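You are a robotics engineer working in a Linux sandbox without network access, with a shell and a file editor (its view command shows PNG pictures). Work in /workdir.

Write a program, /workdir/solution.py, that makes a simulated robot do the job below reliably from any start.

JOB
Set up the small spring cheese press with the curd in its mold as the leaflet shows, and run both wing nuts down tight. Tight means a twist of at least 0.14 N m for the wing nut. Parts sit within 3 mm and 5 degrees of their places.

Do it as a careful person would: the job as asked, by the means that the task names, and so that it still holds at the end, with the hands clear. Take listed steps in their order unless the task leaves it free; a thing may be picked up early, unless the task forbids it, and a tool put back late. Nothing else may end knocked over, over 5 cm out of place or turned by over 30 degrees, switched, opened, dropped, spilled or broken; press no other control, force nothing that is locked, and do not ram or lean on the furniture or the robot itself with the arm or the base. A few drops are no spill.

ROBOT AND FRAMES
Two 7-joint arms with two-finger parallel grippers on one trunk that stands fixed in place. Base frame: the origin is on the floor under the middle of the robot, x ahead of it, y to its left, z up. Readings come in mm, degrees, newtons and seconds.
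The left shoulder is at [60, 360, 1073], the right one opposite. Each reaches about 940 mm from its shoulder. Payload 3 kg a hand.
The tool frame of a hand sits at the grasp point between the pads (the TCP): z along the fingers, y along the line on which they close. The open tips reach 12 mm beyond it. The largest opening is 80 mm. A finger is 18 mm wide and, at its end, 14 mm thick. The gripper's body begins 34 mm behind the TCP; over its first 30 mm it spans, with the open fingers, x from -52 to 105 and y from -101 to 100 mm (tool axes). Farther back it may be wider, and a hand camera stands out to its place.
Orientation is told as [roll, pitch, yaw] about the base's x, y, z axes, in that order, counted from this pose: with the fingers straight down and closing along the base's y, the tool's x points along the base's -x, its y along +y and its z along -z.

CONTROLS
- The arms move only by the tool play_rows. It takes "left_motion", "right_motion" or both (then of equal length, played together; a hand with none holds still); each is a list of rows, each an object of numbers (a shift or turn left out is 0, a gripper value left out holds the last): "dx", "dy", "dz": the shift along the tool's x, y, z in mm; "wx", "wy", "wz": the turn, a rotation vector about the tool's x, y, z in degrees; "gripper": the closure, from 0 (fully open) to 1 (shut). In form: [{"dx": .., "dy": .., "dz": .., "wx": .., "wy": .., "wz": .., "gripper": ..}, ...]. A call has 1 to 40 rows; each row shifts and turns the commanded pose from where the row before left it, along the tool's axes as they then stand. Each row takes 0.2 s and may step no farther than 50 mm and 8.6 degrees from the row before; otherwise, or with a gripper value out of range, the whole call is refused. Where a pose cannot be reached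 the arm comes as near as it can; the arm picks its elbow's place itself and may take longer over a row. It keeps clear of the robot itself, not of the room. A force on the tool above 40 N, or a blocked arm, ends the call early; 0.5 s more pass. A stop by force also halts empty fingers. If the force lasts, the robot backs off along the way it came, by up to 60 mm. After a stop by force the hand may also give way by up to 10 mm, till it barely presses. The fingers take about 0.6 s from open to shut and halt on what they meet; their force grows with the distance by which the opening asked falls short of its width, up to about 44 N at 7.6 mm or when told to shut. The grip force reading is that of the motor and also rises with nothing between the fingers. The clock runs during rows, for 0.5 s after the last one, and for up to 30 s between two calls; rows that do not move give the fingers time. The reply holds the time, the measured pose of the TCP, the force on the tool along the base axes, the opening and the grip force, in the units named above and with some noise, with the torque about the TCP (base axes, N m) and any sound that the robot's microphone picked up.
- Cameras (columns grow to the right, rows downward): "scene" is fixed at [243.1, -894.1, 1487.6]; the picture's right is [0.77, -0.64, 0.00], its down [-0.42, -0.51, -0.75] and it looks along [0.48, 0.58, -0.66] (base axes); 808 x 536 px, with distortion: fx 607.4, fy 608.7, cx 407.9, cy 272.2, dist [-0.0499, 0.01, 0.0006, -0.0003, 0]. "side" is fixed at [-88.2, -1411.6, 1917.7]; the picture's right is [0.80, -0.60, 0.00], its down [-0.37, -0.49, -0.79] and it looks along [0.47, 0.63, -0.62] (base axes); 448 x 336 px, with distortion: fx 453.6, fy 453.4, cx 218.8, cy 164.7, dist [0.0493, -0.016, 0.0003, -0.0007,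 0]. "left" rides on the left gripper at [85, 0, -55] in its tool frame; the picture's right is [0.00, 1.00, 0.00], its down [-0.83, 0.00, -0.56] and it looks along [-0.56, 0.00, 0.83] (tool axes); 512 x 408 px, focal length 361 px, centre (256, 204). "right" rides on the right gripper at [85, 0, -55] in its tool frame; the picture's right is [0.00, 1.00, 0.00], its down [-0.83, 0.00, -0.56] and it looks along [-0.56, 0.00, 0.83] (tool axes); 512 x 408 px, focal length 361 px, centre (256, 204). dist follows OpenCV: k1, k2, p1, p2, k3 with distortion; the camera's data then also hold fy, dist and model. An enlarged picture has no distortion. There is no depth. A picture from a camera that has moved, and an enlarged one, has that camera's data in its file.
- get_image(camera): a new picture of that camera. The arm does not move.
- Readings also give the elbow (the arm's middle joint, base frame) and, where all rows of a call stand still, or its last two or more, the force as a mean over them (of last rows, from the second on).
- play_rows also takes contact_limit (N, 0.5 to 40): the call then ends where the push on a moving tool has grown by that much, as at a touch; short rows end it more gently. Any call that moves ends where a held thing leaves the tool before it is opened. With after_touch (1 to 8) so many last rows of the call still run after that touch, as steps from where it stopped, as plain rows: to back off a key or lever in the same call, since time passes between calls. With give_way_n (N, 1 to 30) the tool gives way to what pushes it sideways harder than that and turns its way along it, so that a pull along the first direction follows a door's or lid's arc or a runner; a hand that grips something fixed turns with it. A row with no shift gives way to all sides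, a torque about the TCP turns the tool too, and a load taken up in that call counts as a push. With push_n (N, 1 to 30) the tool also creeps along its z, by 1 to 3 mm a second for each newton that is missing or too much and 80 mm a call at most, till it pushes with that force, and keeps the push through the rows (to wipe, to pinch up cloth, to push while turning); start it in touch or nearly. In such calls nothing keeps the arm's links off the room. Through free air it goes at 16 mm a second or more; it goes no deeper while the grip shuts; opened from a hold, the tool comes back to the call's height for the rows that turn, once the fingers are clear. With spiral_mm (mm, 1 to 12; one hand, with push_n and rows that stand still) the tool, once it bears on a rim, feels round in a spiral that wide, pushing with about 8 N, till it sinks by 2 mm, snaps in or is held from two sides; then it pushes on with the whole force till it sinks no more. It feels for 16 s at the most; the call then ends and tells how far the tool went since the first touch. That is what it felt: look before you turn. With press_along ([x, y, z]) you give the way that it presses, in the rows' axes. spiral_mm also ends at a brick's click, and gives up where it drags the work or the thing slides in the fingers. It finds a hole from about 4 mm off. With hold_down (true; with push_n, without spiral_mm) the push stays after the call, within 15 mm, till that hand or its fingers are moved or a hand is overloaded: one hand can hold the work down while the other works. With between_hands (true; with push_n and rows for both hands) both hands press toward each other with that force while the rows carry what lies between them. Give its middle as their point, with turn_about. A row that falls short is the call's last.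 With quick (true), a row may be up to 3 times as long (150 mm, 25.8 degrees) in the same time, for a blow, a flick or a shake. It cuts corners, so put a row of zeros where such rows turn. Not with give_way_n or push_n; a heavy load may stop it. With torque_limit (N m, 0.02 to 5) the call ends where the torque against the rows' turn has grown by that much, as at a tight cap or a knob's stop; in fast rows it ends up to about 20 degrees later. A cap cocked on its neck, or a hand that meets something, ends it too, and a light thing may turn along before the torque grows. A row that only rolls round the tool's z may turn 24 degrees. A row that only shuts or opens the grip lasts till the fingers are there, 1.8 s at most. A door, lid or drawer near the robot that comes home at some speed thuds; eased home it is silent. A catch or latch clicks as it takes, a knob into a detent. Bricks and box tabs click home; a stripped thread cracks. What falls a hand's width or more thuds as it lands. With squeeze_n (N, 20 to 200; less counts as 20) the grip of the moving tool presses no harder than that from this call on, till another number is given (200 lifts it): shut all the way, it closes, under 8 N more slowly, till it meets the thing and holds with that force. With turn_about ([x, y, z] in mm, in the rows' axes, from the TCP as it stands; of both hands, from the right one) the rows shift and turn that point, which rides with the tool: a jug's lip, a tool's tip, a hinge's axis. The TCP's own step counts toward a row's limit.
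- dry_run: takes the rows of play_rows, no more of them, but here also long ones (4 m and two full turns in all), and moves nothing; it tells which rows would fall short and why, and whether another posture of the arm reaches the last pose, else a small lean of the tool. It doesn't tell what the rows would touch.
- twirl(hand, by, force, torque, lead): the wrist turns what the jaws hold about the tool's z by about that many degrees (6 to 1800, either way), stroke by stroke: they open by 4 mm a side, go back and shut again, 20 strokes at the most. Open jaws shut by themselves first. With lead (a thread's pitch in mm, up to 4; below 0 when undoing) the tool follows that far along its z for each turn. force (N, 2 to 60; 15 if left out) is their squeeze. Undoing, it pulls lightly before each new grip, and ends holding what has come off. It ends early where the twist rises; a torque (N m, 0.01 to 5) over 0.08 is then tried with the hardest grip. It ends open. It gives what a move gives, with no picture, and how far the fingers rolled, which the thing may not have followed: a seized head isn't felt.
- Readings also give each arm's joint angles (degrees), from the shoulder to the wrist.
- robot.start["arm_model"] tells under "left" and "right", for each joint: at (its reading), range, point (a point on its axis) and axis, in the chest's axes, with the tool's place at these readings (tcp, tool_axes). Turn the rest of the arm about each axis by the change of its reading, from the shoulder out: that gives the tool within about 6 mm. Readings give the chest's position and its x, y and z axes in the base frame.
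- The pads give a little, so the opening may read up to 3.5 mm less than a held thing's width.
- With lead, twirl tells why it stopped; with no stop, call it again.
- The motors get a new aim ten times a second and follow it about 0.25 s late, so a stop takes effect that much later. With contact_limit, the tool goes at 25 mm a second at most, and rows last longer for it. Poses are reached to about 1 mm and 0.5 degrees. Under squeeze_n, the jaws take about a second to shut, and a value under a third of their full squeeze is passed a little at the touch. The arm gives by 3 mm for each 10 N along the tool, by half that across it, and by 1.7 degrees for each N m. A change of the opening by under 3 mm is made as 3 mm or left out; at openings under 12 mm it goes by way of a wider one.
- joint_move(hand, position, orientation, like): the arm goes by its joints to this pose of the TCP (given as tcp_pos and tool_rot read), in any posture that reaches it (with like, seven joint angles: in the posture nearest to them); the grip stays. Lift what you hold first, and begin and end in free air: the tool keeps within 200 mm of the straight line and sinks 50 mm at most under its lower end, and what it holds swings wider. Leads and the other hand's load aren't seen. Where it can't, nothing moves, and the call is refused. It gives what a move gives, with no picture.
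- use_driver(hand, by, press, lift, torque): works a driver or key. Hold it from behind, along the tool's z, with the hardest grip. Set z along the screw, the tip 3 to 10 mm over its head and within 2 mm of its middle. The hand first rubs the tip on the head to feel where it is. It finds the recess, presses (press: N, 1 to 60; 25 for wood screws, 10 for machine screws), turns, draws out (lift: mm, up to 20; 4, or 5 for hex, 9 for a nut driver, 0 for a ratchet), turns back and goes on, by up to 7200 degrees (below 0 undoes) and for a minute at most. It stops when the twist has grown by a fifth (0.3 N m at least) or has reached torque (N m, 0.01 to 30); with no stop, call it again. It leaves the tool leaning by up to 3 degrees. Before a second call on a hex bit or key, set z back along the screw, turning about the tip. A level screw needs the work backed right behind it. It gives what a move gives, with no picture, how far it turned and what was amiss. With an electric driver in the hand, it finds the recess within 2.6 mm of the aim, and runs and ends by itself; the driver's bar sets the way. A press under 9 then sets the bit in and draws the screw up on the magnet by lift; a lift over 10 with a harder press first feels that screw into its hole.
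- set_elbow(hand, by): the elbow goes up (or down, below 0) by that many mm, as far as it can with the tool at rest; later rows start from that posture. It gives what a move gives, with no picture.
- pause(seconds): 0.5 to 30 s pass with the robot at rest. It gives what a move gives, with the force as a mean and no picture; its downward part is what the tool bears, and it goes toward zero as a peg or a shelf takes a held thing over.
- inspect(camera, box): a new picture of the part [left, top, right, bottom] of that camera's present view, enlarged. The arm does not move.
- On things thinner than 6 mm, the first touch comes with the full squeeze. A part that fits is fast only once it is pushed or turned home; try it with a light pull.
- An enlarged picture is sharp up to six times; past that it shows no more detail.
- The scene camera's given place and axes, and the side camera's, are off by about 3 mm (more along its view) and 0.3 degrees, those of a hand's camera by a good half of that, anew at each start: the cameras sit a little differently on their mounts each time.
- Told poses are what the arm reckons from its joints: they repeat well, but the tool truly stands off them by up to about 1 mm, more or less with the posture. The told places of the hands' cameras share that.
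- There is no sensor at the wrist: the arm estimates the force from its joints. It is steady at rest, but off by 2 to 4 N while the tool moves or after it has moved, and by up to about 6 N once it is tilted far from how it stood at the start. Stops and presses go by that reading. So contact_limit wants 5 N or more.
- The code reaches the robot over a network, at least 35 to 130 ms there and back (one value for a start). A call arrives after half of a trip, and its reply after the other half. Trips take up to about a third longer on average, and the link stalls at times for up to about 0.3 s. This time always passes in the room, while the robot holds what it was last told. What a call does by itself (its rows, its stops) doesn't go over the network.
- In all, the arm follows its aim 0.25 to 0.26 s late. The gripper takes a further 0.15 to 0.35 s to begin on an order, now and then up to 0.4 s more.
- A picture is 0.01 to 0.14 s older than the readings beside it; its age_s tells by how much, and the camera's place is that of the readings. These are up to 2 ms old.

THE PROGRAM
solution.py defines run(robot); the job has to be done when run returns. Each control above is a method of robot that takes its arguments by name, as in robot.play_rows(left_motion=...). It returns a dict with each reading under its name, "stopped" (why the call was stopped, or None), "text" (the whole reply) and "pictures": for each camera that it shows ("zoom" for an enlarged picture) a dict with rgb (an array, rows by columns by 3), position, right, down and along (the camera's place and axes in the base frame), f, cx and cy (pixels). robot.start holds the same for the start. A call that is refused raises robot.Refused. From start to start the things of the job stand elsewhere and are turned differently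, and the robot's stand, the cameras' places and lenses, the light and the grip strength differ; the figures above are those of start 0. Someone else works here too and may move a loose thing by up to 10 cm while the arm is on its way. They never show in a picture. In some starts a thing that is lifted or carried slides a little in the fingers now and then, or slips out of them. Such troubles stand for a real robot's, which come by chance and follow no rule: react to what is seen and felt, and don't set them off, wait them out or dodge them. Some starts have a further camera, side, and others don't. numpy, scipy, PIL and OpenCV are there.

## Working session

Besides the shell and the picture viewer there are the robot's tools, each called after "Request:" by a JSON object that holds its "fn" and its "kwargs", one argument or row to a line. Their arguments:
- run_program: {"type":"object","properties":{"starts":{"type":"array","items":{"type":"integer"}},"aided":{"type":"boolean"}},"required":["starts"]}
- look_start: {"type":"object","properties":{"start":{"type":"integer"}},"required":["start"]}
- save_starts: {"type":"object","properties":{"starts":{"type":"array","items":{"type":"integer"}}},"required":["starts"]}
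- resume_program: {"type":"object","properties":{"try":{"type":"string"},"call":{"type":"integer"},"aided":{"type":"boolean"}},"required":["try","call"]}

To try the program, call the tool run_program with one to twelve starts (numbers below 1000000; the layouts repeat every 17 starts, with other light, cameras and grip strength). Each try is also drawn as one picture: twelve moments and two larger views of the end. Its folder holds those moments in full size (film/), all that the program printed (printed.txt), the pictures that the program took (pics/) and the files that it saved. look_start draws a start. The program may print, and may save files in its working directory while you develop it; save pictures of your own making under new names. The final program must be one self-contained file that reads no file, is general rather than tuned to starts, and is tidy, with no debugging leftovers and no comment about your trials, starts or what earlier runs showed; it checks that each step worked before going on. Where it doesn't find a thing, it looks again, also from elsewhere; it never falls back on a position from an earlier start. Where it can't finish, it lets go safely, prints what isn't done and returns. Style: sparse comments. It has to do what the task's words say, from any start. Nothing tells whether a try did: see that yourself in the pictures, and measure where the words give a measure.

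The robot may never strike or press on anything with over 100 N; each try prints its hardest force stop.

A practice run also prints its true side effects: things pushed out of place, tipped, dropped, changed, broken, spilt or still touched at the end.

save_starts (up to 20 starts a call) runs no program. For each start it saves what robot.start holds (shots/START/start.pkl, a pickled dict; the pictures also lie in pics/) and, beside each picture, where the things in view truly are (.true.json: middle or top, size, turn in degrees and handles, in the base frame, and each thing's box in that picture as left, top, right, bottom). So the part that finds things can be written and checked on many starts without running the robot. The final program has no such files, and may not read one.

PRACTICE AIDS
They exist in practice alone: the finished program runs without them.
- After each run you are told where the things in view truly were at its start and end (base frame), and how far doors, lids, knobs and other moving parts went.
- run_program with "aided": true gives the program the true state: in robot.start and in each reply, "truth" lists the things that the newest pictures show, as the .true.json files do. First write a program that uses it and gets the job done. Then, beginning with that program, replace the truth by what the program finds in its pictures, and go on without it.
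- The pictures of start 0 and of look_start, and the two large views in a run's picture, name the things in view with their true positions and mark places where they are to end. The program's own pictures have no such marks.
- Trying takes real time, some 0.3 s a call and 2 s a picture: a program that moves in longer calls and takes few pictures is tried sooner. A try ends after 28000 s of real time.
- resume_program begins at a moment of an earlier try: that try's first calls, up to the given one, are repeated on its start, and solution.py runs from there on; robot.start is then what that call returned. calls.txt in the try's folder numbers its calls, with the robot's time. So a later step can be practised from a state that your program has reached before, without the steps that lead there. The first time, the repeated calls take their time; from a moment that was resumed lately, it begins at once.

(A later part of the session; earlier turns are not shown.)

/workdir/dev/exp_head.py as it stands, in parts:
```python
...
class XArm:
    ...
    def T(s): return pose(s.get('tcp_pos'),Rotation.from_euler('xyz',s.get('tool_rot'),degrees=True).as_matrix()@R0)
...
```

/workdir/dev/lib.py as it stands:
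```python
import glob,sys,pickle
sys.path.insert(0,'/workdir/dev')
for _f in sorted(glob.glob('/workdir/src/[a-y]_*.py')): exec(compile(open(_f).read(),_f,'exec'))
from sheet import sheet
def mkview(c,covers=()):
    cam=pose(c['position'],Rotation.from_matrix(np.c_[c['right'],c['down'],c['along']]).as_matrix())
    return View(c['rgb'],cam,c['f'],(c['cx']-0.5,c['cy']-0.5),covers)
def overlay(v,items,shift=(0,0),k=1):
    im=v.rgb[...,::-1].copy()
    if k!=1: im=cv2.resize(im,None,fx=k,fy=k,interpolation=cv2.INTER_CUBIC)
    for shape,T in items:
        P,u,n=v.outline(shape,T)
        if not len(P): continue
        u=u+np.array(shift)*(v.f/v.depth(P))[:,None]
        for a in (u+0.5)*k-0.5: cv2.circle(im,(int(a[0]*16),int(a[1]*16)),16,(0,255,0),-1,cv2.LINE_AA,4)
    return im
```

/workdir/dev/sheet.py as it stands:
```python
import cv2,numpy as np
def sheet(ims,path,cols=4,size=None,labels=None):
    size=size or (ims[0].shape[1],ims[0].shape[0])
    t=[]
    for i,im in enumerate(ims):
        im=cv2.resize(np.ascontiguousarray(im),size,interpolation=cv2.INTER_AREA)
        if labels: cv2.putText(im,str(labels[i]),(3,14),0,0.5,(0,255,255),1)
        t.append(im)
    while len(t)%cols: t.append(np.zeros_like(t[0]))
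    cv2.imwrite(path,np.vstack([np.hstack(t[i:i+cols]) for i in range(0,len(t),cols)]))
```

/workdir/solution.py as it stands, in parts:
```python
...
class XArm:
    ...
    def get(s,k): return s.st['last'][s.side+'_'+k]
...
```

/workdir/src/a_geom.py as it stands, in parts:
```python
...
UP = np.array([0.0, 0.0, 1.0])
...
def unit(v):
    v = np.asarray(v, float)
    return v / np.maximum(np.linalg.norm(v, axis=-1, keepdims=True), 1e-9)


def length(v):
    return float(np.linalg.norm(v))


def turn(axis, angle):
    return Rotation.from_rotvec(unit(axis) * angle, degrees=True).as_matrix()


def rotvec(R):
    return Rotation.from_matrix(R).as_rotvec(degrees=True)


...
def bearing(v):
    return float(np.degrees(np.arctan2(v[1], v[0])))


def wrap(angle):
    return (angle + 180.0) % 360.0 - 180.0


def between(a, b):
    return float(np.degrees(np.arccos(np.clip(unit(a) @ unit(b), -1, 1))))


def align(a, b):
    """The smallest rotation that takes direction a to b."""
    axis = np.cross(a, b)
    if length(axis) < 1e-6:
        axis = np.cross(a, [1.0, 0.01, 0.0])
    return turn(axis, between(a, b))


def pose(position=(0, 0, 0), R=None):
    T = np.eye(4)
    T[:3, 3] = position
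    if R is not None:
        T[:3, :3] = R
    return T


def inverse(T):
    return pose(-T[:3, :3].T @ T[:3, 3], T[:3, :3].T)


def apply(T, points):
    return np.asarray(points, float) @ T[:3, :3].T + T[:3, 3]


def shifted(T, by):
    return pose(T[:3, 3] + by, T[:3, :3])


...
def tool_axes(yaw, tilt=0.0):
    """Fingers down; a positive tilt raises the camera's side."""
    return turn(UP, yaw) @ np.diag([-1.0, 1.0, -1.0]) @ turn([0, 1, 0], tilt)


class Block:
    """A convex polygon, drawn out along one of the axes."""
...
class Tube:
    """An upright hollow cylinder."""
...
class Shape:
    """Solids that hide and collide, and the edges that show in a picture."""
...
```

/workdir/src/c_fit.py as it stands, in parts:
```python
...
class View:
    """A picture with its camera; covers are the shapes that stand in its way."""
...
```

View /workdir/dev/v.png

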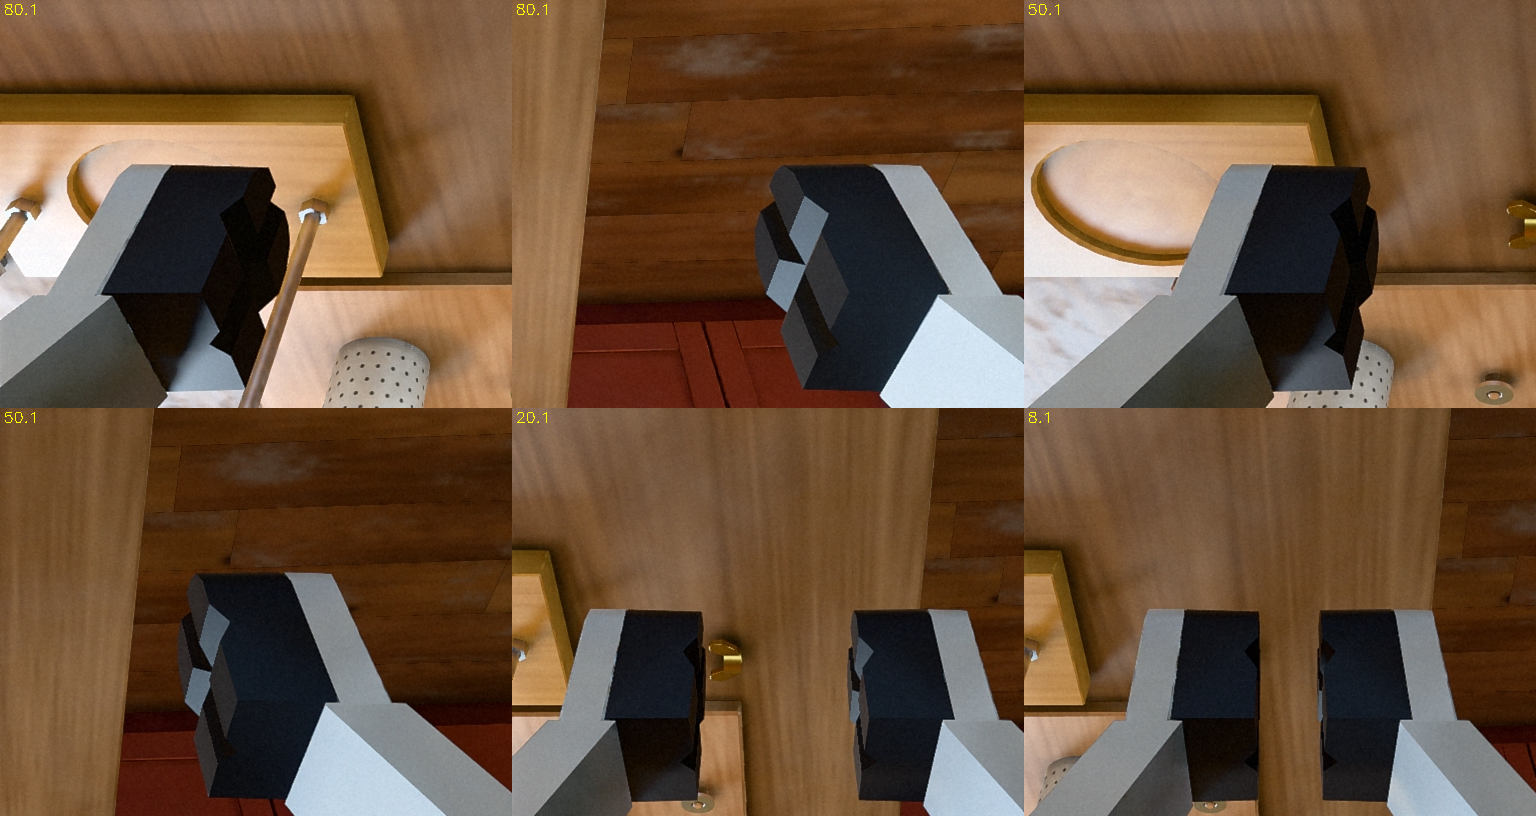

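```bash
cd /workdir; sed -i '/fit.last = /d' src/c_fit.py
cat > src/d_arm.py <<'E'


# ---------------------------------------------------------------- the arms

CAMERA = pose([85, 0, -55], np.array([[0, 1, 0], [-0.8275, 0, -0.5614], [-0.5614, 0, 0.8275]]).T)
PLUMB_TILT = between(CAMERA[:3, 2], UP)
TIP, FULLY_OPEN = 12.0, 80.0
UPPER_ARM, FOREARM, FOREARM_BEND, WRIST_BACK, WRIST_SIDE = 326.6, 392.8, 12.1, 207.0, 88.0

PALM = [Block([(-21, -34), (21, -34), (31, -60), (31, -106), (-31, -106), (-31, -60)], -101, 101, axis=1),
        Block.box((-53, -20), (-30, 30), (-80, -38)),
        Block([(20, -52), (90, -43), (106, -64), (106, -100), (20, -100)], -15, 15, axis=1),
        Block.box((-46, 46), (-92, 92), (-148, -106)),
        Tube(0, 52, -270, -106)]


def fingers(width):
    solids = []
    for side in (-1, 1):
        def y(out):
            return side * (width / 2 + out)
        solids.append(Block([(y(0), -6.5), (y(0), TIP), (y(14.5), TIP), (y(14.5), -6.5)], -9, 9, axis=0))
        solids.append(Block([(y(8), -6.5), (y(15.5), -6.5), (y(23), -34), (y(8), -34)], -10.5, 10.5, axis=0))
    return solids


def twist(R):
    return bearing(align(R[:, 2], -UP) @ R[:, 1]) - 90


def slant(R):
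    return between(R[:, 2], -UP)


def row(A, B):
    step = inverse(A) @ B
    return dict(zip(('dx', 'dy', 'dz', 'wx', 'wy', 'wz'), map(float, np.r_[step[:3, 3], rotvec(step[:3, :3])])))


class Arm:
    def __init__(self, robot, side):
        self.robot, self.side = robot, side
        model = robot.start['arm_model'][side]
        self.shoulder = np.array(robot.start['chest position']) + model['point'][0]
        self.mid_roll = np.mean(model['range'][6]) * (1 if side == 'left' else -1)
        self.mount = np.zeros(3)
        self.held = None
        self.read(robot.start)
        self.aim = self.tool

    def read(self, reply):
        def value(name):
            return np.array(reply[f'{self.side}_{name}'], float)
        turned = Rotation.from_euler('xyz', value('tool_rot'), degrees=True).as_matrix()
        self.tool = pose(value('tcp_pos'), turned @ tool_axes(0))
        self.force, self.width = value('wrist_force'), float(value('grip_width'))
        self.stopped = reply['stopped']
        self.reply = reply

    def posture(self, T):
        """Wrist point, forearm direction, spare reach and roll of the last joint, with the elbow up."""
        z = T[:3, 2]
        out = unit(T[:3, 3] - self.shoulder)
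        forearm = out
        for _ in range(4):
            out = unit(forearm - (forearm @ z) * z)
            wrist = T[:3, 3] - WRIST_BACK * z - WRIST_SIDE * out
            line = wrist - self.shoulder
            span = length(line)
            cosine = (span ** 2 + FOREARM ** 2 - UPPER_ARM ** 2) / (2 * span * FOREARM)
            dip = np.degrees(np.arccos(min(cosine, 1.0))) + FOREARM_BEND
            forearm = turn(np.cross(UP, line), dip) @ unit(line)
        roll = np.degrees(np.arctan2(out @ T[:3, 1] * -1, out @ T[:3, 0] * -1))
        return wrist, forearm, UPPER_ARM + FOREARM - span, wrap(roll - self.mid_roll)

    def glide(self, A, B, stride, swing=7.5):
        """Poses along a straight line, turning the way round that the wrist allows."""
        yaws = twist(A[:3, :3]), twist(B[:3, :3])
        spin = wrap(yaws[1] - yaws[0])
        bearings = [bearing(T[:3, 3] - self.shoulder) for T in (A, B)]
        allowed = self.posture(B)[3] - self.posture(A)[3] + wrap(bearings[1] - bearings[0])
        if abs(spin) > 20:
            spin += 360 * round((allowed - spin) / 360)
        leans = [rotvec(align(-UP, T[:3, 2])) for T in (A, B)]
        turned = np.hypot(spin, length(leans[1] - leans[0])) * 1.08
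        count = int(max(length(B[:3, 3] - A[:3, 3]) / stride, turned / swing)) + 1
        shares = np.arange(1, count + 1) / count
        return [pose(A[:3, 3] + t * (B[:3, 3] - A[:3, 3]),
                     Rotation.from_rotvec(leans[0] + t * (leans[1] - leans[0]), degrees=True).as_matrix()
                     @ tool_axes(yaws[0] + t * spin)) for t in shares]

    def track(self, goals, stride, swing=7.5):
        poses = [self.aim]
        for goal in goals:
            poses += self.glide(poses[-1], goal, stride, swing)
        return poses

    def reaches(self, goals):
        poses = self.track(goals, 250, 45)
        rows = [row(A, B) for A, B in zip(poses, poses[1:])]
        try:
            return 'every row is in reach' in self.robot.dry_run(**{f'{self.side}_motion': rows[:40]})['text']
        except self.robot.Refused:
            return False

    def play(self, rows, **options):
        """Plays rows and tells whether all of them ran."""
        for first in range(0, len(rows), 40):
            self.read(self.robot.play_rows(**{f'{self.side}_motion': rows[first:first + 40]}, **options))
            if self.stopped:
                break
        if self.stopped or 'push_n' in options:
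            self.aim = self.tool
        return not self.stopped

    def follow(self, poses, **options):
        self.aim = poses[-1]
        return self.play([row(A, B) for A, B in zip(poses, poses[1:])], **options)

    def move(self, *goals, stride=45, **options):
        return self.follow(self.track(goals, stride), **options)

    def grip(self, width, **options):
        return self.play([{'gripper': float(np.clip(1 - width / FULLY_OPEN, 0, 1))}], **options)

    def camera(self, tool):
        return tool @ shifted(CAMERA, self.mount)

    def facing(self, point, axes, distance):
        """The tool pose whose camera looks at a point."""
        return pose(point - axes @ (CAMERA[:3, 3] + distance * CAMERA[:3, 2]), axes)

    def view(self, point=None, radius=0.0):
        """A picture of the hand camera, enlarged round a point if one is given."""
        if point is None:
            shot = self.robot.get_image(camera=self.side)['pictures'][self.side]
            self.lens = shot
        else:
            size = np.array(self.lens['rgb'].shape[1::-1])
            seen = apply(inverse(self.camera(self.tool)), point)
            scale = self.lens['f'] / max(seen[2], 20.0)
            half = size / 2 * np.clip(radius * scale / (size[1] / 2), 1 / 6, 1)
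            middle = np.clip([self.lens['cx'], self.lens['cy']] + scale * seen[:2], half, size - half)
            box = [int(round(v)) for v in np.r_[middle - half, middle + half]]
            shot = self.robot.inspect(camera=self.side, box=box)['pictures']['zoom']
        axes = Rotation.from_matrix(np.c_[shot['right'], shot['down'], shot['along']]).as_matrix()
        camera = pose(shot['position'] + self.tool[:3, :3] @ self.mount, axes)
        covers = [(Shape(fingers(self.width)), self.tool)]
        return View(shot['rgb'], camera, shot['f'], (shot['cx'] - 0.5, shot['cy'] - 0.5), covers)
E
python3 - <<'E'
import sys; sys.path.insert(0,'/workdir/dev')
from lib import *
class R: pass
for s in range(17):
    r=R(); r.start=pickle.load(open(f'/workdir/shots/{s}/start.pkl','rb'))
    out=[]
    for side in('left','right'):
        a=Arm(r,side); w,f,sp,roll=a.posture(a.tool)
        q=r.start[side+'_joint angles']
        out.append((np.round(a.tool[:3,3]).tolist(),round(twist(a.tool[:3,:3])),round(slant(a.tool[:3,:3])),round(roll+a.mid_roll),q[6]))
    print(s,out,r.start['chest position'],[ (round(r.start['pictures'][k]['f']),r.start['pictures'][k]['cx']) for k in ('left','right')])
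c=r.start['pictures']['left']; print({k:v for k,v in c.items() if k!='rgb'})
E
```

```text
0 [([618.0, -26.0, 1064.0], 0, 0, 34, 36.0), ([370.0, -411.0, 1004.0], 0, 0, 9, 0.2)] [0.1, 0.1, 1073.1] [(361, 256.0), (361, 256.0)]
1 [([683.0, 48.0, 1037.0], 0, 0, 27, 26.4), ([412.0, -406.0, 1016.0], 0, 0, 7, -8.8)] [0.1, -0.1, 1072.9] [(361, 256.0), (361, 256.0)]
2 [([631.0, 120.0, 1047.0], 0, 0, 23, 23.6), ([265.0, -726.0, 1026.0], 0, 0, 61, -61.0)] [-0.1, -0.1, 1072.9] [(361, 256.0), (361, 256.0)]
3 [([629.0, -15.0, 1083.0], 0, 0, 33, 34.8), ([424.0, -456.0, 1015.0], 0, 0, 15, -16.0)] [0.0, 0.1, 1073.1] [(361, 256.0), (361, 256.0)]
4 [([561.0, -16.0, 996.0], 0, 0, 37, 37.8), ([246.0, -736.0, 1018.0], 0, 0, 64, -63.8)] [-0.2, 0.1, 1073.0] [(361, 256.0), (361, 256.0)]
5 [([645.0, 39.0, 1081.0], 0, 0, 29, 29.5), ([420.0, -420.0, 994.0], 0, 0, 10, -10.6)] [0.1, 0.0, 1073.1] [(361, 256.0), (361, 256.0)]
6 [([406.0, 60.0, 1096.0], 0, 0, 41, 38.8), ([250.0, -735.0, 1014.0], 0, 0, 63, -63.3)] [0.1, 0.1, 1073.0] [(361, 256.0), (361, 256.0)]
7 [([406.0, 61.0, 1073.0], 0, 0, 41, 38.7), ([448.0, -436.0, 1093.0], 0, 0, 11, -10.8)] [-0.1, 0.0, 1073.0] [(361, 256.0), (361, 256.0)]
8 [([659.0, 25.0, 1059.0], 0, 0, 29, 30.4), ([447.0, -396.0, 1088.0], 0, 0, 5, -5.0)] [-0.2, 0.1, 1073.0] [(361, 256.0), (361, 256.0)]
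9 [([618.0, 27.0, 1090.0], 0, 0, 31, 31.7), ([424.0, -446.0, 1048.0], 0, 0, 13, -12.7)] [-0.1, 0.0, 1072.9] [(361, 256.0), (361, 256.0)]
10 [([483.0, 48.0, 1038.0], 0, 0, 36, 36.3), ([392.0, -370.0, 1056.0], 0, 0, 1, -1.7)] [0.1, -0.1, 1073.0] [(361, 256.0), (361, 256.0)]
11 [([439.0, 541.0, 1074.0], 0, 0, -26, -25.6), ([268.0, -725.0, 1006.0], 0, 0, 60, -60.3)] [0.2, -0.1, 1073.0] [(361, 256.0), (361, 256.0)]
12 [([668.0, 21.0, 1001.0], 0, 0, 29, 29.4), ([506.0, -450.0, 1000.0], 0, 0, 11, -11.3)] [0.1, 0.0, 1072.9] [(361, 256.0), (361, 256.0)]
13 [([485.0, -12.0, 1094.0], 0, 0, 41, 41.4), ([252.0, -734.0, 993.0], 0, 0, 63, -63.1)] [0.0, -0.1, 1073.0] [(361, 256.0), (361, 256.0)]
14 [([671.0, 137.0, 1066.0], 0, 0, 20, 21.6), ([483.0, -344.0, 1008.0], 0, 0, -2, 1.6)] [-0.1, -0.2, 1073.2] [(361, 256.0), (361, 256.0)]
15 [([577.0, 36.0, 1003.0], 0, 0, 32, 33.1), ([446.0, -364.0, 1052.0], 0, 0, 1, -0.7)] [0.0, 0.0, 1072.8] [(361, 256.0), (361, 256.0)]
16 [([559.0, 103.0, 1075.0], 0, 0, 27, 27.5), ([504.0, -343.0, 1052.0], 0, 0, -2, 2.4)] [0.0, 0.1, 1073.0] [(361, 256.0), (361, 256.0)]
{'position': array([ 474.6,  102.8, 1128.7]), 'right': array([9.0e-04, 1.0e+00, 1.5e-03]), 'down': array([ 0.8272, -0.0016,  0.5619]), 'along': array([ 5.619e-01,  7.000e-04, -8.272e-01]), 'f': 361.0, 'cx': 256.0, 'cy': 204.0, 'age_s': 0.079}
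```

```bash
cd /workdir; python3 - <<'E'
import re
s=open('src/d_arm.py').read()
a=s.index('    def posture(self, T):'); b=s.index('    def glide(')
s=s[:a]+'''    def posture(self, T):
        """Wrist point, forearm direction and roll of the last joint, with the elbow up."""
        z = T[:3, 2]
        forearm = unit(T[:3, 3] - self.shoulder) - 0.6 * UP
        for _ in range(4):
            out = unit(forearm - (forearm @ z) * z)
            wrist = T[:3, 3] - WRIST_BACK * z - WRIST_SIDE * out
            line = wrist - self.shoulder
            span = length(line)
            cosine = (span ** 2 + FOREARM ** 2 - UPPER_ARM ** 2) / (2 * span * FOREARM)
            rise = np.arcsin(line[2] / span) - np.arccos(min(cosine, 1.0)) - np.radians(FOREARM_BEND)
            forearm = np.r_[unit(line[:2]) * np.cos(rise), np.sin(rise)]
        roll = np.degrees(np.arctan2(-out @ T[:3, 1], -out @ T[:3, 0]))
        return wrist, forearm, wrap(roll - self.mid_roll)

    def strain(self, T):
        """0 for an easy pose, more near the limits of the arm, infinite beyond them."""
        wrist, forearm, roll = self.posture(T)
        outward = unit((wrist - self.shoulder) * [1, 1, 0])
        facing = unit(T[:3, 3] - WRIST_BACK * T[:3, 2] - wrist) @ unit(outward - (outward @ T[:3, 2]) * T[:3, 2])
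        room = np.array([(UPPER_ARM + FOREARM - 5 - length(wrist - self.shoulder)) / 35, (152 - abs(roll)) / 20,
                         (between(forearm, T[:3, 2]) - 8) / 12, (facing - 0.3) / 0.3])
        return np.inf if room.min() < 0 else float((np.maximum(1 - room, 0) ** 2).sum())

'''+s[b:]
s=s.replace("self.posture(B)[3] - self.posture(A)[3]","self.posture(B)[2] - self.posture(A)[2]")
open('src/d_arm.py','w').write(s)
E
cat > dev/exp_head.py <<'E'


import time,pickle
LOG=open('log.txt','w')
def log(*a): print(*a,file=LOG,flush=True)
def say(a,tag=''):
    r=a.reply; g=lambda k:r[a.side+'_'+k]
    extra=[l for l in r['text'].split('\n') if not l.startswith(('time','left','right','chest','truth'))]
    log(tag,a.side,g('tcp_pos'),'yaw %.1f slant %.1f'%(twist(a.tool[:3,:3]),slant(a.tool[:3,:3])),'err',np.round(a.tool[:3,3]-a.aim[:3,3],1),'F',g('wrist_force'),'M',g('moment'),'w',g('grip_width'),g('gripper_force'),'q',g('joint angles'),'t',r['time'],r['stopped'] or '',extra or '')
def pack(v,a): return dict(rgb=v.rgb,camera=v.camera,f=v.f,centre=v.centre,tool=a.tool,width=a.width,side=a.side)
def vantage(arm,eye):
    best=None
    for yaw in range(-180,180,15):
        R=tool_axes(yaw,PLUMB_TILT); T=pose(eye-R@CAMERA[:3,3],R)
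        c=arm.strain(T)*3+abs(arm.posture(T)[2]-arm.posture(arm.tool)[2])/180
        if best is None or c<best[0]: best=c,T
    return best[1]
E
cat > dev/mkexp.sh <<'E'
cat /workdir/src/[a-d]_*.py /workdir/dev/exp_head.py - > /workdir/solution.py
E
cat >> dev/lib.py <<'E'
def unpack(d): return View(d['rgb'],d['camera'],d['f'],d['centre'],[(Shape(fingers(d['width'])),d['tool'])])
E
sh dev/mkexp.sh <<'E'
def run(robot):
    t0=time.time()
    arms={s:Arm(robot,s) for s in('left','right')}
    out=dict(fingers=[],survey=[],truth=robot.start.get('truth'))
    for side,ys in (('left',(-30,110,250)),('right',(-170,-320,-470,-620))):
        a=arms[side]; a.view()
        eyes=[(670,y) for y in ys]+[(850,y) for y in ys[::-1]]
        for i,e in enumerate(eyes):
            T=vantage(a,np.r_[e,1100.])
            ok=a.reaches([T])
            a.move(T); say(a,'eye %s %s strain %.2f roll %.0f'%(e,ok,a.strain(T),a.posture(T)[2]+a.mid_roll))
            out['survey'].append(pack(a.view(),a))
            if i==1:
                for s in(-1,1): out['fingers'].append(pack(a.view(apply(a.tool,[9,s*48,2]),20),a))
        sg=1 if side=='left' else -1
        a.move(pose([450,sg*450,1080],tool_axes(0))); say(a,'park')
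    pickle.dump(out,open('data.pkl','wb'))
    print('real',time.time()-t0)
E
```

```text
(no output)
```

Request:
{"fn": "run_program", "kwargs": {
  "starts": [0,1,2,3,4,5]
}}

```text
start 0: the program ran to its end; ended at 47 s after 51 calls; force stops 0; side effects: none; picture: runs/008_start0/film.png
truly, at the start (base frame, mm): spring press base middle [811.0, -206.0, 825.0], turned -97.0 degrees; whey dish middle [860.0, 161.0, 768.0], turned 178.0 degrees; cheese mold middle [747.0, 54.0, 787.0], turned 94.0 degrees; drained curd middle [839.0, -385.0, 778.0], turned -90.0 degrees; maple follower middle [926.0, -537.0, 761.0], turned 36.0 degrees; walnut pusher middle [839.0, -550.0, 772.0], turned -90.0 degrees; oak crossbar middle [755.0, -465.0, 774.0], turned -90.0 degrees; spring cup middle [643.0, 162.0, 762.0], turned -107.0 degrees; press spring middle [718.0, 171.0, 771.0], turned -9.0 degrees; wide washer middle [675.0, 74.0, 766.0], turned -91.0 degrees; spring cup middle [644.0, -376.0, 762.0], turned 163.0 degrees; press spring middle [627.0, -553.0, 759.0], turned -134.0 degrees; wide washer middle [685.0, -495.0, 766.0], turned -90.0 degrees; wing nut middle [701.0, -33.0, 755.0], turned -156.0 degrees; wing nut middle [654.0, -640.0, 753.0], turned 124.0 degrees; cheese mold board middle [751.0, 102.0, 758.0], turned -91.0 degrees
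truly, at the end (base frame, mm): spring press base middle [811.0, -206.0, 825.0], turned -97.0 degrees; whey dish middle [860.0, 161.0, 768.0], turned 178.0 degrees; cheese mold middle [747.0, 54.0, 787.0], turned 94.0 degrees; drained curd middle [839.0, -385.0, 778.0], turned -90.0 degrees; maple follower middle [926.0, -537.0, 761.0], turned 36.0 degrees; walnut pusher middle [839.0, -550.0, 772.0], turned -90.0 degrees; oak crossbar middle [755.0, -465.0, 774.0], turned -90.0 degrees; press spring middle [718.0, 171.0, 771.0], turned -9.0 degrees; wide washer middle [675.0, 74.0, 766.0], turned -91.0 degrees; spring cup middle [644.0, -376.0, 762.0], turned 163.0 degrees; press spring middle [627.0, -553.0, 759.0], turned -134.0 degrees; wide washer middle [685.0, -495.0, 766.0], turned -90.0 degrees; wing nut middle [701.0, -33.0, 755.0], turned -156.0 degrees; wing nut middle [654.0, -640.0, 753.0], turned 124.0 degrees
real 47.05792498588562

start 1: the program ran to its end; ended at 49 s after 51 calls; force stops 0; side effects: none; picture: runs/008_start1/film.png
truly, at the start (base frame, mm): spring press base middle [797.0, -119.0, 825.0], turned -3.0 degrees; whey dish middle [869.0, 241.0, 768.0], turned 70.0 degrees; cheese mold middle [759.0, 94.0, 787.0], turned -62.0 degrees; drained curd middle [839.0, -335.0, 778.0], turned -90.0 degrees; maple follower middle [917.0, -390.0, 761.0], turned 162.0 degrees; walnut pusher middle [915.0, -484.0, 760.0], turned 170.0 degrees; oak crossbar middle [755.0, -415.0, 774.0], turned -90.0 degrees; spring cup middle [623.0, 125.0, 750.0], turned 60.0 degrees; press spring middle [633.0, 224.0, 759.0], turned -15.0 degrees; wide washer middle [685.0, 105.0, 766.0], turned -90.0 degrees; spring cup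 middle [670.0, -310.0, 762.0], turned -170.0 degrees; press spring middle [653.0, -388.0, 771.0], turned -98.0 degrees; wide washer middle [685.0, -445.0, 766.0], turned -90.0 degrees; wing nut middle [751.0, 10.0, 765.0], turned -4.0 degrees; wing nut middle [629.0, -553.0, 753.0], turned -95.0 degrees; cheese mold board middle [760.0, 135.0, 758.0], turned -90.0 degrees
truly, at the end (base frame, mm): spring press base middle [797.0, -119.0, 825.0], turned -3.0 degrees; whey dish middle [869.0, 241.0, 768.0], turned 70.0 degrees; cheese mold middle [759.0, 94.0, 787.0], turned -62.0 degrees; drained curd middle [839.0, -335.0, 778.0], turned -90.0 degrees; maple follower middle [917.0, -390.0, 761.0], turned 162.0 degrees; walnut pusher middle [915.0, -484.0, 760.0], turned 170.0 degrees; oak crossbar middle [755.0, -415.0, 774.0], turned -90.0 degrees; spring cup middle [623.0, 125.0, 750.0], turned 60.0 degrees; press spring middle [633.0, 224.0, 759.0], turned -15.0 degrees; wide washer middle [685.0, 105.0, 766.0], turned -90.0 degrees; spring cup middle [670.0, -310.0, 762.0], turned -170.0 degrees; press spring middle [653.0, -388.0, 771.0], turned -98.0 degrees; wide washer middle [685.0, -445.0, 766.0], turned -90.0 degrees; wing nut middle [751.0, 10.0, 765.0], turned -4.0 degrees; wing nut middle [629.0, -553.0, 753.0], turned -95.0 degrees
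real 48.21985054016113

start 2: the program ran to its end; ended at 47 s after 51 calls; force stops 0; side effects: none; picture: runs/008_start2/film.png
truly, at the start (base frame, mm): spring press base middle [864.0, -122.0, 825.0], turned -3.0 degrees; whey dish middle [841.0, 180.0, 768.0], turned 98.0 degrees; cheese mold middle [791.0, 50.0, 787.0], turned -72.0 degrees; drained curd middle [839.0, -385.0, 778.0], turned -90.0 degrees; maple follower middle [839.0, -470.0, 773.0], turned -90.0 degrees; walnut pusher middle [931.0, -421.0, 760.0], turned -154.0 degrees; oak crossbar middle [755.0, -465.0, 774.0], turned -90.0 degrees; spring cup middle [688.0, 175.0, 762.0], turned -85.0 degrees; press spring middle [629.0, 197.0, 759.0], turned -108.0 degrees; wide washer middle [699.0, 74.0, 766.0], turned -92.0 degrees; spring cup middle [707.0, -397.0, 762.0], turned 105.0 degrees; press spring middle [626.0, -416.0, 759.0], turned 121.0 degrees; wide washer middle [685.0, -495.0, 766.0], turned -90.0 degrees; wing nut middle [666.0, -78.0, 753.0], turned 86.0 degrees; wing nut middle [702.0, -624.0, 753.0], turned 65.0 degrees; cheese mold board middle [775.0, 101.0, 758.0], turned -92.0 degrees
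truly, at the end (base frame, mm): spring press base middle [864.0, -122.0, 825.0], turned -3.0 degrees; whey dish middle [841.0, 180.0, 768.0], turned 98.0 degrees; cheese mold middle [791.0, 50.0, 787.0], turned -72.0 degrees; drained curd middle [839.0, -385.0, 778.0], turned -90.0 degrees; maple follower middle [839.0, -470.0, 773.0], turned -90.0 degrees; walnut pusher middle [931.0, -421.0, 760.0], turned -154.0 degrees; oak crossbar middle [755.0, -465.0, 774.0], turned -90.0 degrees; spring cup middle [688.0, 175.0, 762.0], turned -85.0 degrees; press spring middle [629.0, 197.0, 759.0], turned -108.0 degrees; wide washer middle [699.0, 74.0, 766.0], turned -92.0 degrees; spring cup middle [707.0, -397.0, 762.0], turned 105.0 degrees; press spring middle [626.0, -416.0, 759.0], turned 121.0 degrees; wide washer middle [685.0, -495.0, 766.0], turned -90.0 degrees; wing nut middle [666.0, -78.0, 753.0], turned 86.0 degrees; wing nut middle [702.0, -624.0, 753.0], turned 65.0 degrees
real 48.88756227493286

start 3: the program ran to its end; ended at 47 s after 51 calls; force stops 0; side effects: none; picture: runs/008_start3/film.png
truly, at the start (base frame, mm): spring press base middle [814.0, -200.0, 825.0], turned -87.0 degrees; whey dish middle [846.0, 130.0, 768.0], turned -143.0 degrees; cheese mold middle [800.0, 15.0, 787.0], turned -90.0 degrees; drained curd middle [839.0, -385.0, 778.0], turned -90.0 degrees; maple follower middle [827.0, -531.0, 773.0], turned -79.0 degrees; walnut pusher middle [923.0, -520.0, 760.0], turned 13.0 degrees; oak crossbar middle [755.0, -465.0, 774.0], turned -90.0 degrees; spring cup middle [706.0, 234.0, 757.0], turned 179.0 degrees; press spring middle [741.0, 70.0, 771.0], turned -29.0 degrees; wide washer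 middle [685.0, 55.0, 766.0], turned -90.0 degrees; spring cup middle [685.0, -375.0, 762.0], turned -90.0 degrees; press spring middle [655.0, -419.0, 771.0], turned -118.0 degrees; wide washer middle [685.0, -495.0, 766.0], turned -90.0 degrees; wing nut middle [694.0, -78.0, 753.0], turned -146.0 degrees; wing nut middle [673.0, -625.0, 753.0], turned -67.0 degrees; cheese mold board middle [760.0, 85.0, 758.0], turned -90.0 degrees
truly, at the end (base frame, mm): spring press base middle [814.0, -200.0, 825.0], turned -87.0 degrees; whey dish middle [846.0, 130.0, 768.0], turned -143.0 degrees; cheese mold middle [800.0, 15.0, 787.0], turned -90.0 degrees; drained curd middle [839.0, -385.0, 778.0], turned -90.0 degrees; maple follower middle [827.0, -531.0, 773.0], turned -79.0 degrees; walnut pusher middle [923.0, -520.0, 760.0], turned 13.0 degrees; oak crossbar middle [755.0, -465.0, 774.0], turned -90.0 degrees; spring cup middle [706.0, 234.0, 757.0], turned 179.0 degrees; press spring middle [741.0, 70.0, 771.0], turned -29.0 degrees; wide washer middle [685.0, 55.0, 766.0], turned -90.0 degrees; spring cup middle [685.0, -375.0, 762.0], turned -90.0 degrees; press spring middle [655.0, -419.0, 771.0], turned -118.0 degrees; wide washer middle [685.0, -495.0, 766.0], turned -90.0 degrees; wing nut middle [694.0, -78.0, 753.0], turned -146.0 degrees; wing nut middle [673.0, -625.0, 753.0], turned -67.0 degrees
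real 42.47250771522522

start 4: the program ran to its end; ended at 45 s after 51 calls; force stops 0; side effects: none; picture: runs/008_start4/film.png
truly, at the start (base frame, mm): spring press base middle [779.0, -197.0, 825.0], turned -165.0 degrees; whey dish middle [806.0, 185.0, 768.0], turned 77.0 degrees; cheese mold middle [755.0, 43.0, 787.0], turned 47.0 degrees; drained curd middle [843.0, -393.0, 778.0], turned -89.0 degrees; maple follower middle [845.0, -528.0, 773.0], turned 59.0 degrees; walnut pusher middle [934.0, -460.0, 760.0], turned 67.0 degrees; oak crossbar middle [760.0, -474.0, 774.0], turned -89.0 degrees; spring cup middle [686.0, 194.0, 762.0], turned 159.0 degrees; press spring middle [634.0, 62.0, 753.0], turned -87.0 degrees; wide washer middle [687.0, 55.0, 766.0], turned -90.0 degrees; spring cup middle [793.0, -617.0, 757.0], turned -5.0 degrees; press spring middle [691.0, -414.0, 771.0], turned -89.0 degrees; wide washer middle [690.0, -505.0, 766.0], turned -89.0 degrees; wing nut middle [640.0, -17.0, 754.0], turned -150.0 degrees; wing nut middle [646.0, -546.0, 765.0], turned -61.0 degrees; cheese mold board middle [762.0, 86.0, 758.0], turned -90.0 degrees
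truly, at the end (base frame, mm): spring press base middle [779.0, -197.0, 825.0], turned -165.0 degrees; whey dish middle [806.0, 185.0, 768.0], turned 77.0 degrees; cheese mold middle [755.0, 43.0, 787.0], turned 47.0 degrees; drained curd middle [843.0, -393.0, 778.0], turned -89.0 degrees; maple follower middle [845.0, -528.0, 773.0], turned 59.0 degrees; walnut pusher middle [934.0, -460.0, 760.0], turned 67.0 degrees; oak crossbar middle [760.0, -474.0, 774.0], turned -89.0 degrees; spring cup middle [686.0, 194.0, 762.0], turned 159.0 degrees; press spring middle [634.0, 62.0, 753.0], turned -87.0 degrees; wide washer middle [687.0, 55.0, 766.0], turned -90.0 degrees; spring cup middle [793.0, -617.0, 757.0], turned -5.0 degrees; press spring middle [691.0, -414.0, 771.0], turned -89.0 degrees; wide washer middle [690.0, -505.0, 766.0], turned -89.0 degrees; wing nut middle [640.0, -17.0, 754.0], turned -150.0 degrees; wing nut middle [646.0, -546.0, 765.0], turned -61.0 degrees
real 43.3026123046875

start 5: the program ran to its end; ended at 44 s after 51 calls; force stops 0; side effects: none; picture: runs/008_start5/film.png
truly, at the start (base frame, mm): spring press base middle [816.0, -192.0, 825.0], turned 5.0 degrees; whey dish middle [820.0, 188.0, 768.0], turned -120.0 degrees; cheese mold middle [800.0, 15.0, 787.0], turned -90.0 degrees; drained curd middle [839.0, -385.0, 778.0], turned -90.0 degrees; maple follower middle [860.0, -523.0, 773.0], turned -103.0 degrees; walnut pusher middle [931.0, -485.0, 760.0], turned 78.0 degrees; oak crossbar middle [755.0, -465.0, 774.0], turned -90.0 degrees; spring cup middle [638.0, 76.0, 756.0], turned 127.0 degrees; press spring middle [662.0, 138.0, 771.0], turned -28.0 degrees; wide washer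 middle [685.0, 55.0, 766.0], turned -90.0 degrees; spring cup middle [685.0, -375.0, 762.0], turned -90.0 degrees; press spring middle [670.0, -624.0, 759.0], turned 41.0 degrees; wide washer middle [685.0, -495.0, 766.0], turned -90.0 degrees; wing nut middle [723.0, -14.0, 765.0], turned -21.0 degrees; wing nut middle [749.0, -610.0, 753.0], turned -41.0 degrees; cheese mold board middle [760.0, 85.0, 758.0], turned -90.0 degrees
truly, at the end (base frame, mm): spring press base middle [816.0, -192.0, 825.0], turned 5.0 degrees; whey dish middle [820.0, 188.0, 768.0], turned -120.0 degrees; cheese mold middle [800.0, 15.0, 787.0], turned -90.0 degrees; drained curd middle [839.0, -385.0, 778.0], turned -90.0 degrees; maple follower middle [860.0, -523.0, 773.0], turned -103.0 degrees; walnut pusher middle [931.0, -485.0, 760.0], turned 78.0 degrees; oak crossbar middle [755.0, -465.0, 774.0], turned -90.0 degrees; spring cup middle [638.0, 76.0, 756.0], turned 127.0 degrees; press spring middle [662.0, 138.0, 771.0], turned -28.0 degrees; wide washer middle [685.0, 55.0, 766.0], turned -90.0 degrees; spring cup middle [685.0, -375.0, 762.0], turned -90.0 degrees; press spring middle [670.0, -624.0, 759.0], turned 41.0 degrees; wide washer middle [685.0, -495.0, 766.0], turned -90.0 degrees; wing nut middle [723.0, -14.0, 765.0], turned -21.0 degrees; wing nut middle [749.0, -610.0, 753.0], turned -41.0 degrees
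real 45.21507549285889
```

```bash
cd /workdir; ls runs; cut -c1-330 runs/*_start0/log.txt | tail -16
```

```text
002_start0
003_start1
004_start3
005_start2
006_start2
007_start14
008_start0
008_start1
008_start2
008_start3
008_start4
008_start5
eye (670, -30) True strain 0.00 roll 70 left [689.8, 4.5, 1007.5] yaw 60.2 slant 34.0 err [0.1 0.3 0.7] F [-0.3, -1.6, 2.2] M [0.2, -0.03, -0.29] w 80.1 0.0 q [17.1, 38.8, 6.1, 74.3, 31.0, 74.8, 71.9] t 3.0  
eye (670, 110) True strain 0.00 roll 68 left [679.3, 147.8, 1006.4] yaw 74.9 slant 34.4 err [-0.9 -0.3 -0.4] F [0.9, 0.5, 1.3] M [0.2, 0.12, -0.27] w 80.1 0.0 q [8.9, 23.8, 2.0, 98.2, 37.2, 65.9, 67.6] t 4.5  
eye (670, 250) True strain 0.00 roll 67 left [669.4, 288.9, 1006.5] yaw 90.0 slant 34.2 err [-0.6 -0.6 -0.3] F [1.7, -0.3, 0.4] M [-0.08, -0.04, -0.2] w 80.1 0.0 q [1.6, 16.5, -3.8, 109.0, 40.4, 62.9, 66.3] t 6.7  
eye (850, 250) True strain 0.01 roll 88 left [840.0, 288.1, 1008.0] yaw -255.1 slant 34.0 err [ 0.2 -0.   1.2] F [1.0, 0.1, 1.4] M [-0.14, 0.06, -0.44] w 80.1 0.2 q [1.5, 44.0, -4.5, 67.2, 40.2, 66.1, 87.5] t 8.9  
eye (850, 110) True strain 0.30 roll 98 left [839.8, 149.3, 1007.2] yaw -255.0 slant 34.1 err [0.  1.2 0.4] F [1.0, -1.9, 0.5] M [0.12, 0.0, -0.42] w 80.1 0.0 q [11.2, 46.1, -2.7, 65.0, 38.6, 59.7, 97.3] t 11.1  
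eye (850, -30) True strain 0.00 roll -134 left [810.4, -30.0, 1007.7] yaw -179.9 slant 34.4 err [-0.1  0.   0.9] F [2.2, 0.8, 1.7] M [-0.46, 0.41, -0.35] w 80.1 0.0 q [19.0, 47.7, 15.9, 67.3, -42.1, 41.2, -127.0] t 21.5  
park left [449.0, 449.8, 1079.7] yaw 0.0 slant 0.1 err [-1.  -0.2 -0.3] F [0.2, -0.9, -0.4] M [0.11, 0.2, -0.22] w 80.1 0.2 q [-13.8, -26.5, 0.7, 144.3, 0.4, 62.2, -13.3] t 27.5  
eye (670, -170) True strain 0.00 roll 44 right [681.1, -131.6, 1007.2] yaw 75.0 slant 34.3 err [0.9 0.3 0.4] F [-0.1, -1.2, 0.2] M [0.18, 0.05, 0.05] w 80.1 0.0 q [26.5, 39.8, 2.1, 69.4, -25.6, 95.5, -43.4] t 30.5  
eye (670, -320) True strain 0.00 roll 41 right [689.7, -285.5, 1007.9] yaw 60.0 slant 34.0 err [-0.   0.3  1.1] F [-1.4, -0.8, -0.5] M [0.07, -0.04, 0.05] w 80.1 0.1 q [16.3, 33.7, -2.6, 79.3, -22.3, 91.8, -42.1] t 31.9  
eye (670, -470) True strain 0.00 roll 41 right [697.9, -441.2, 1006.8] yaw 45.3 slant 34.0 err [-0.   0.9  0. ] F [-3.7, 1.2, 1.6] M [0.2, -0.38, 0.29] w 80.1 0.1 q [5.9, 36.3, -8.0, 75.7, -19.2, 92.7, -43.6] t 33.5  
eye (670, -620) True strain 0.00 roll 52 right [698.0, -592.1, 1007.3] yaw 44.9 slant 34.0 err [ 0.1 -0.   0.5] F [0.3, 0.0, -0.6] M [0.07, 0.16, 0.06] w 80.1 0.0 q [-4.0, 39.9, -11.7, 71.1, -21.2, 88.4, -55.0] t 35.0  
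eye (850, -620) True strain 0.00 roll 99 right [840.2, -580.8, 1006.9] yaw -254.8 slant 34.2 err [0.4 1.1 0.1] F [-0.4, 0.8, 0.6] M [0.0, 0.21, 0.2] w 80.1 0.0 q [-7.8, 46.6, -4.1, 64.6, -33.2, 57.8, -100.1] t 37.6  
eye (850, -470) True strain 0.00 roll 98 right [830.7, -435.1, 1007.1] yaw -240.0 slant 34.3 err [0.4 0.7 0.3] F [0.2, -1.9, 0.0] M [0.23, 0.3, 0.36] w 80.1 0.2 q [-0.2, 36.3, -0.8, 81.8, -38.7, 49.7, -98.2] t 39.0  
eye (850, -320) True strain 0.00 roll 101 right [822.4, -292.1, 1007.2] yaw -225.0 slant 34.1 err [ 0.3 -0.   0.4] F [1.1, -1.6, 0.7] M [0.18, 0.19, 0.16] w 80.1 0.1 q [6.4, 33.8, 3.7, 86.2, -42.0, 46.7, -100.0] t 40.5  
eye (850, -170) True strain 0.00 roll 95 right [822.5, -142.6, 1006.9] yaw -225.1 slant 34.1 err [ 0.4 -0.5  0.1] F [-0.7, -0.3, 1.7] M [0.17, -0.04, 0.2] w 80.1 0.0 q [17.8, 42.9, 5.8, 70.2, -41.7, 59.5, -94.0] t 41.9  
park right [449.8, -449.6, 1080.7] yaw -0.0 slant 0.1 err [-0.2  0.4  0.7] F [-1.6, 1.3, 0.5] M [-0.12, -0.11, 0.11] w 80.1 0.1 q [-3.5, -26.7, -8.7, 144.0, -4.5, 62.4, -9.2] t 46.7  
```

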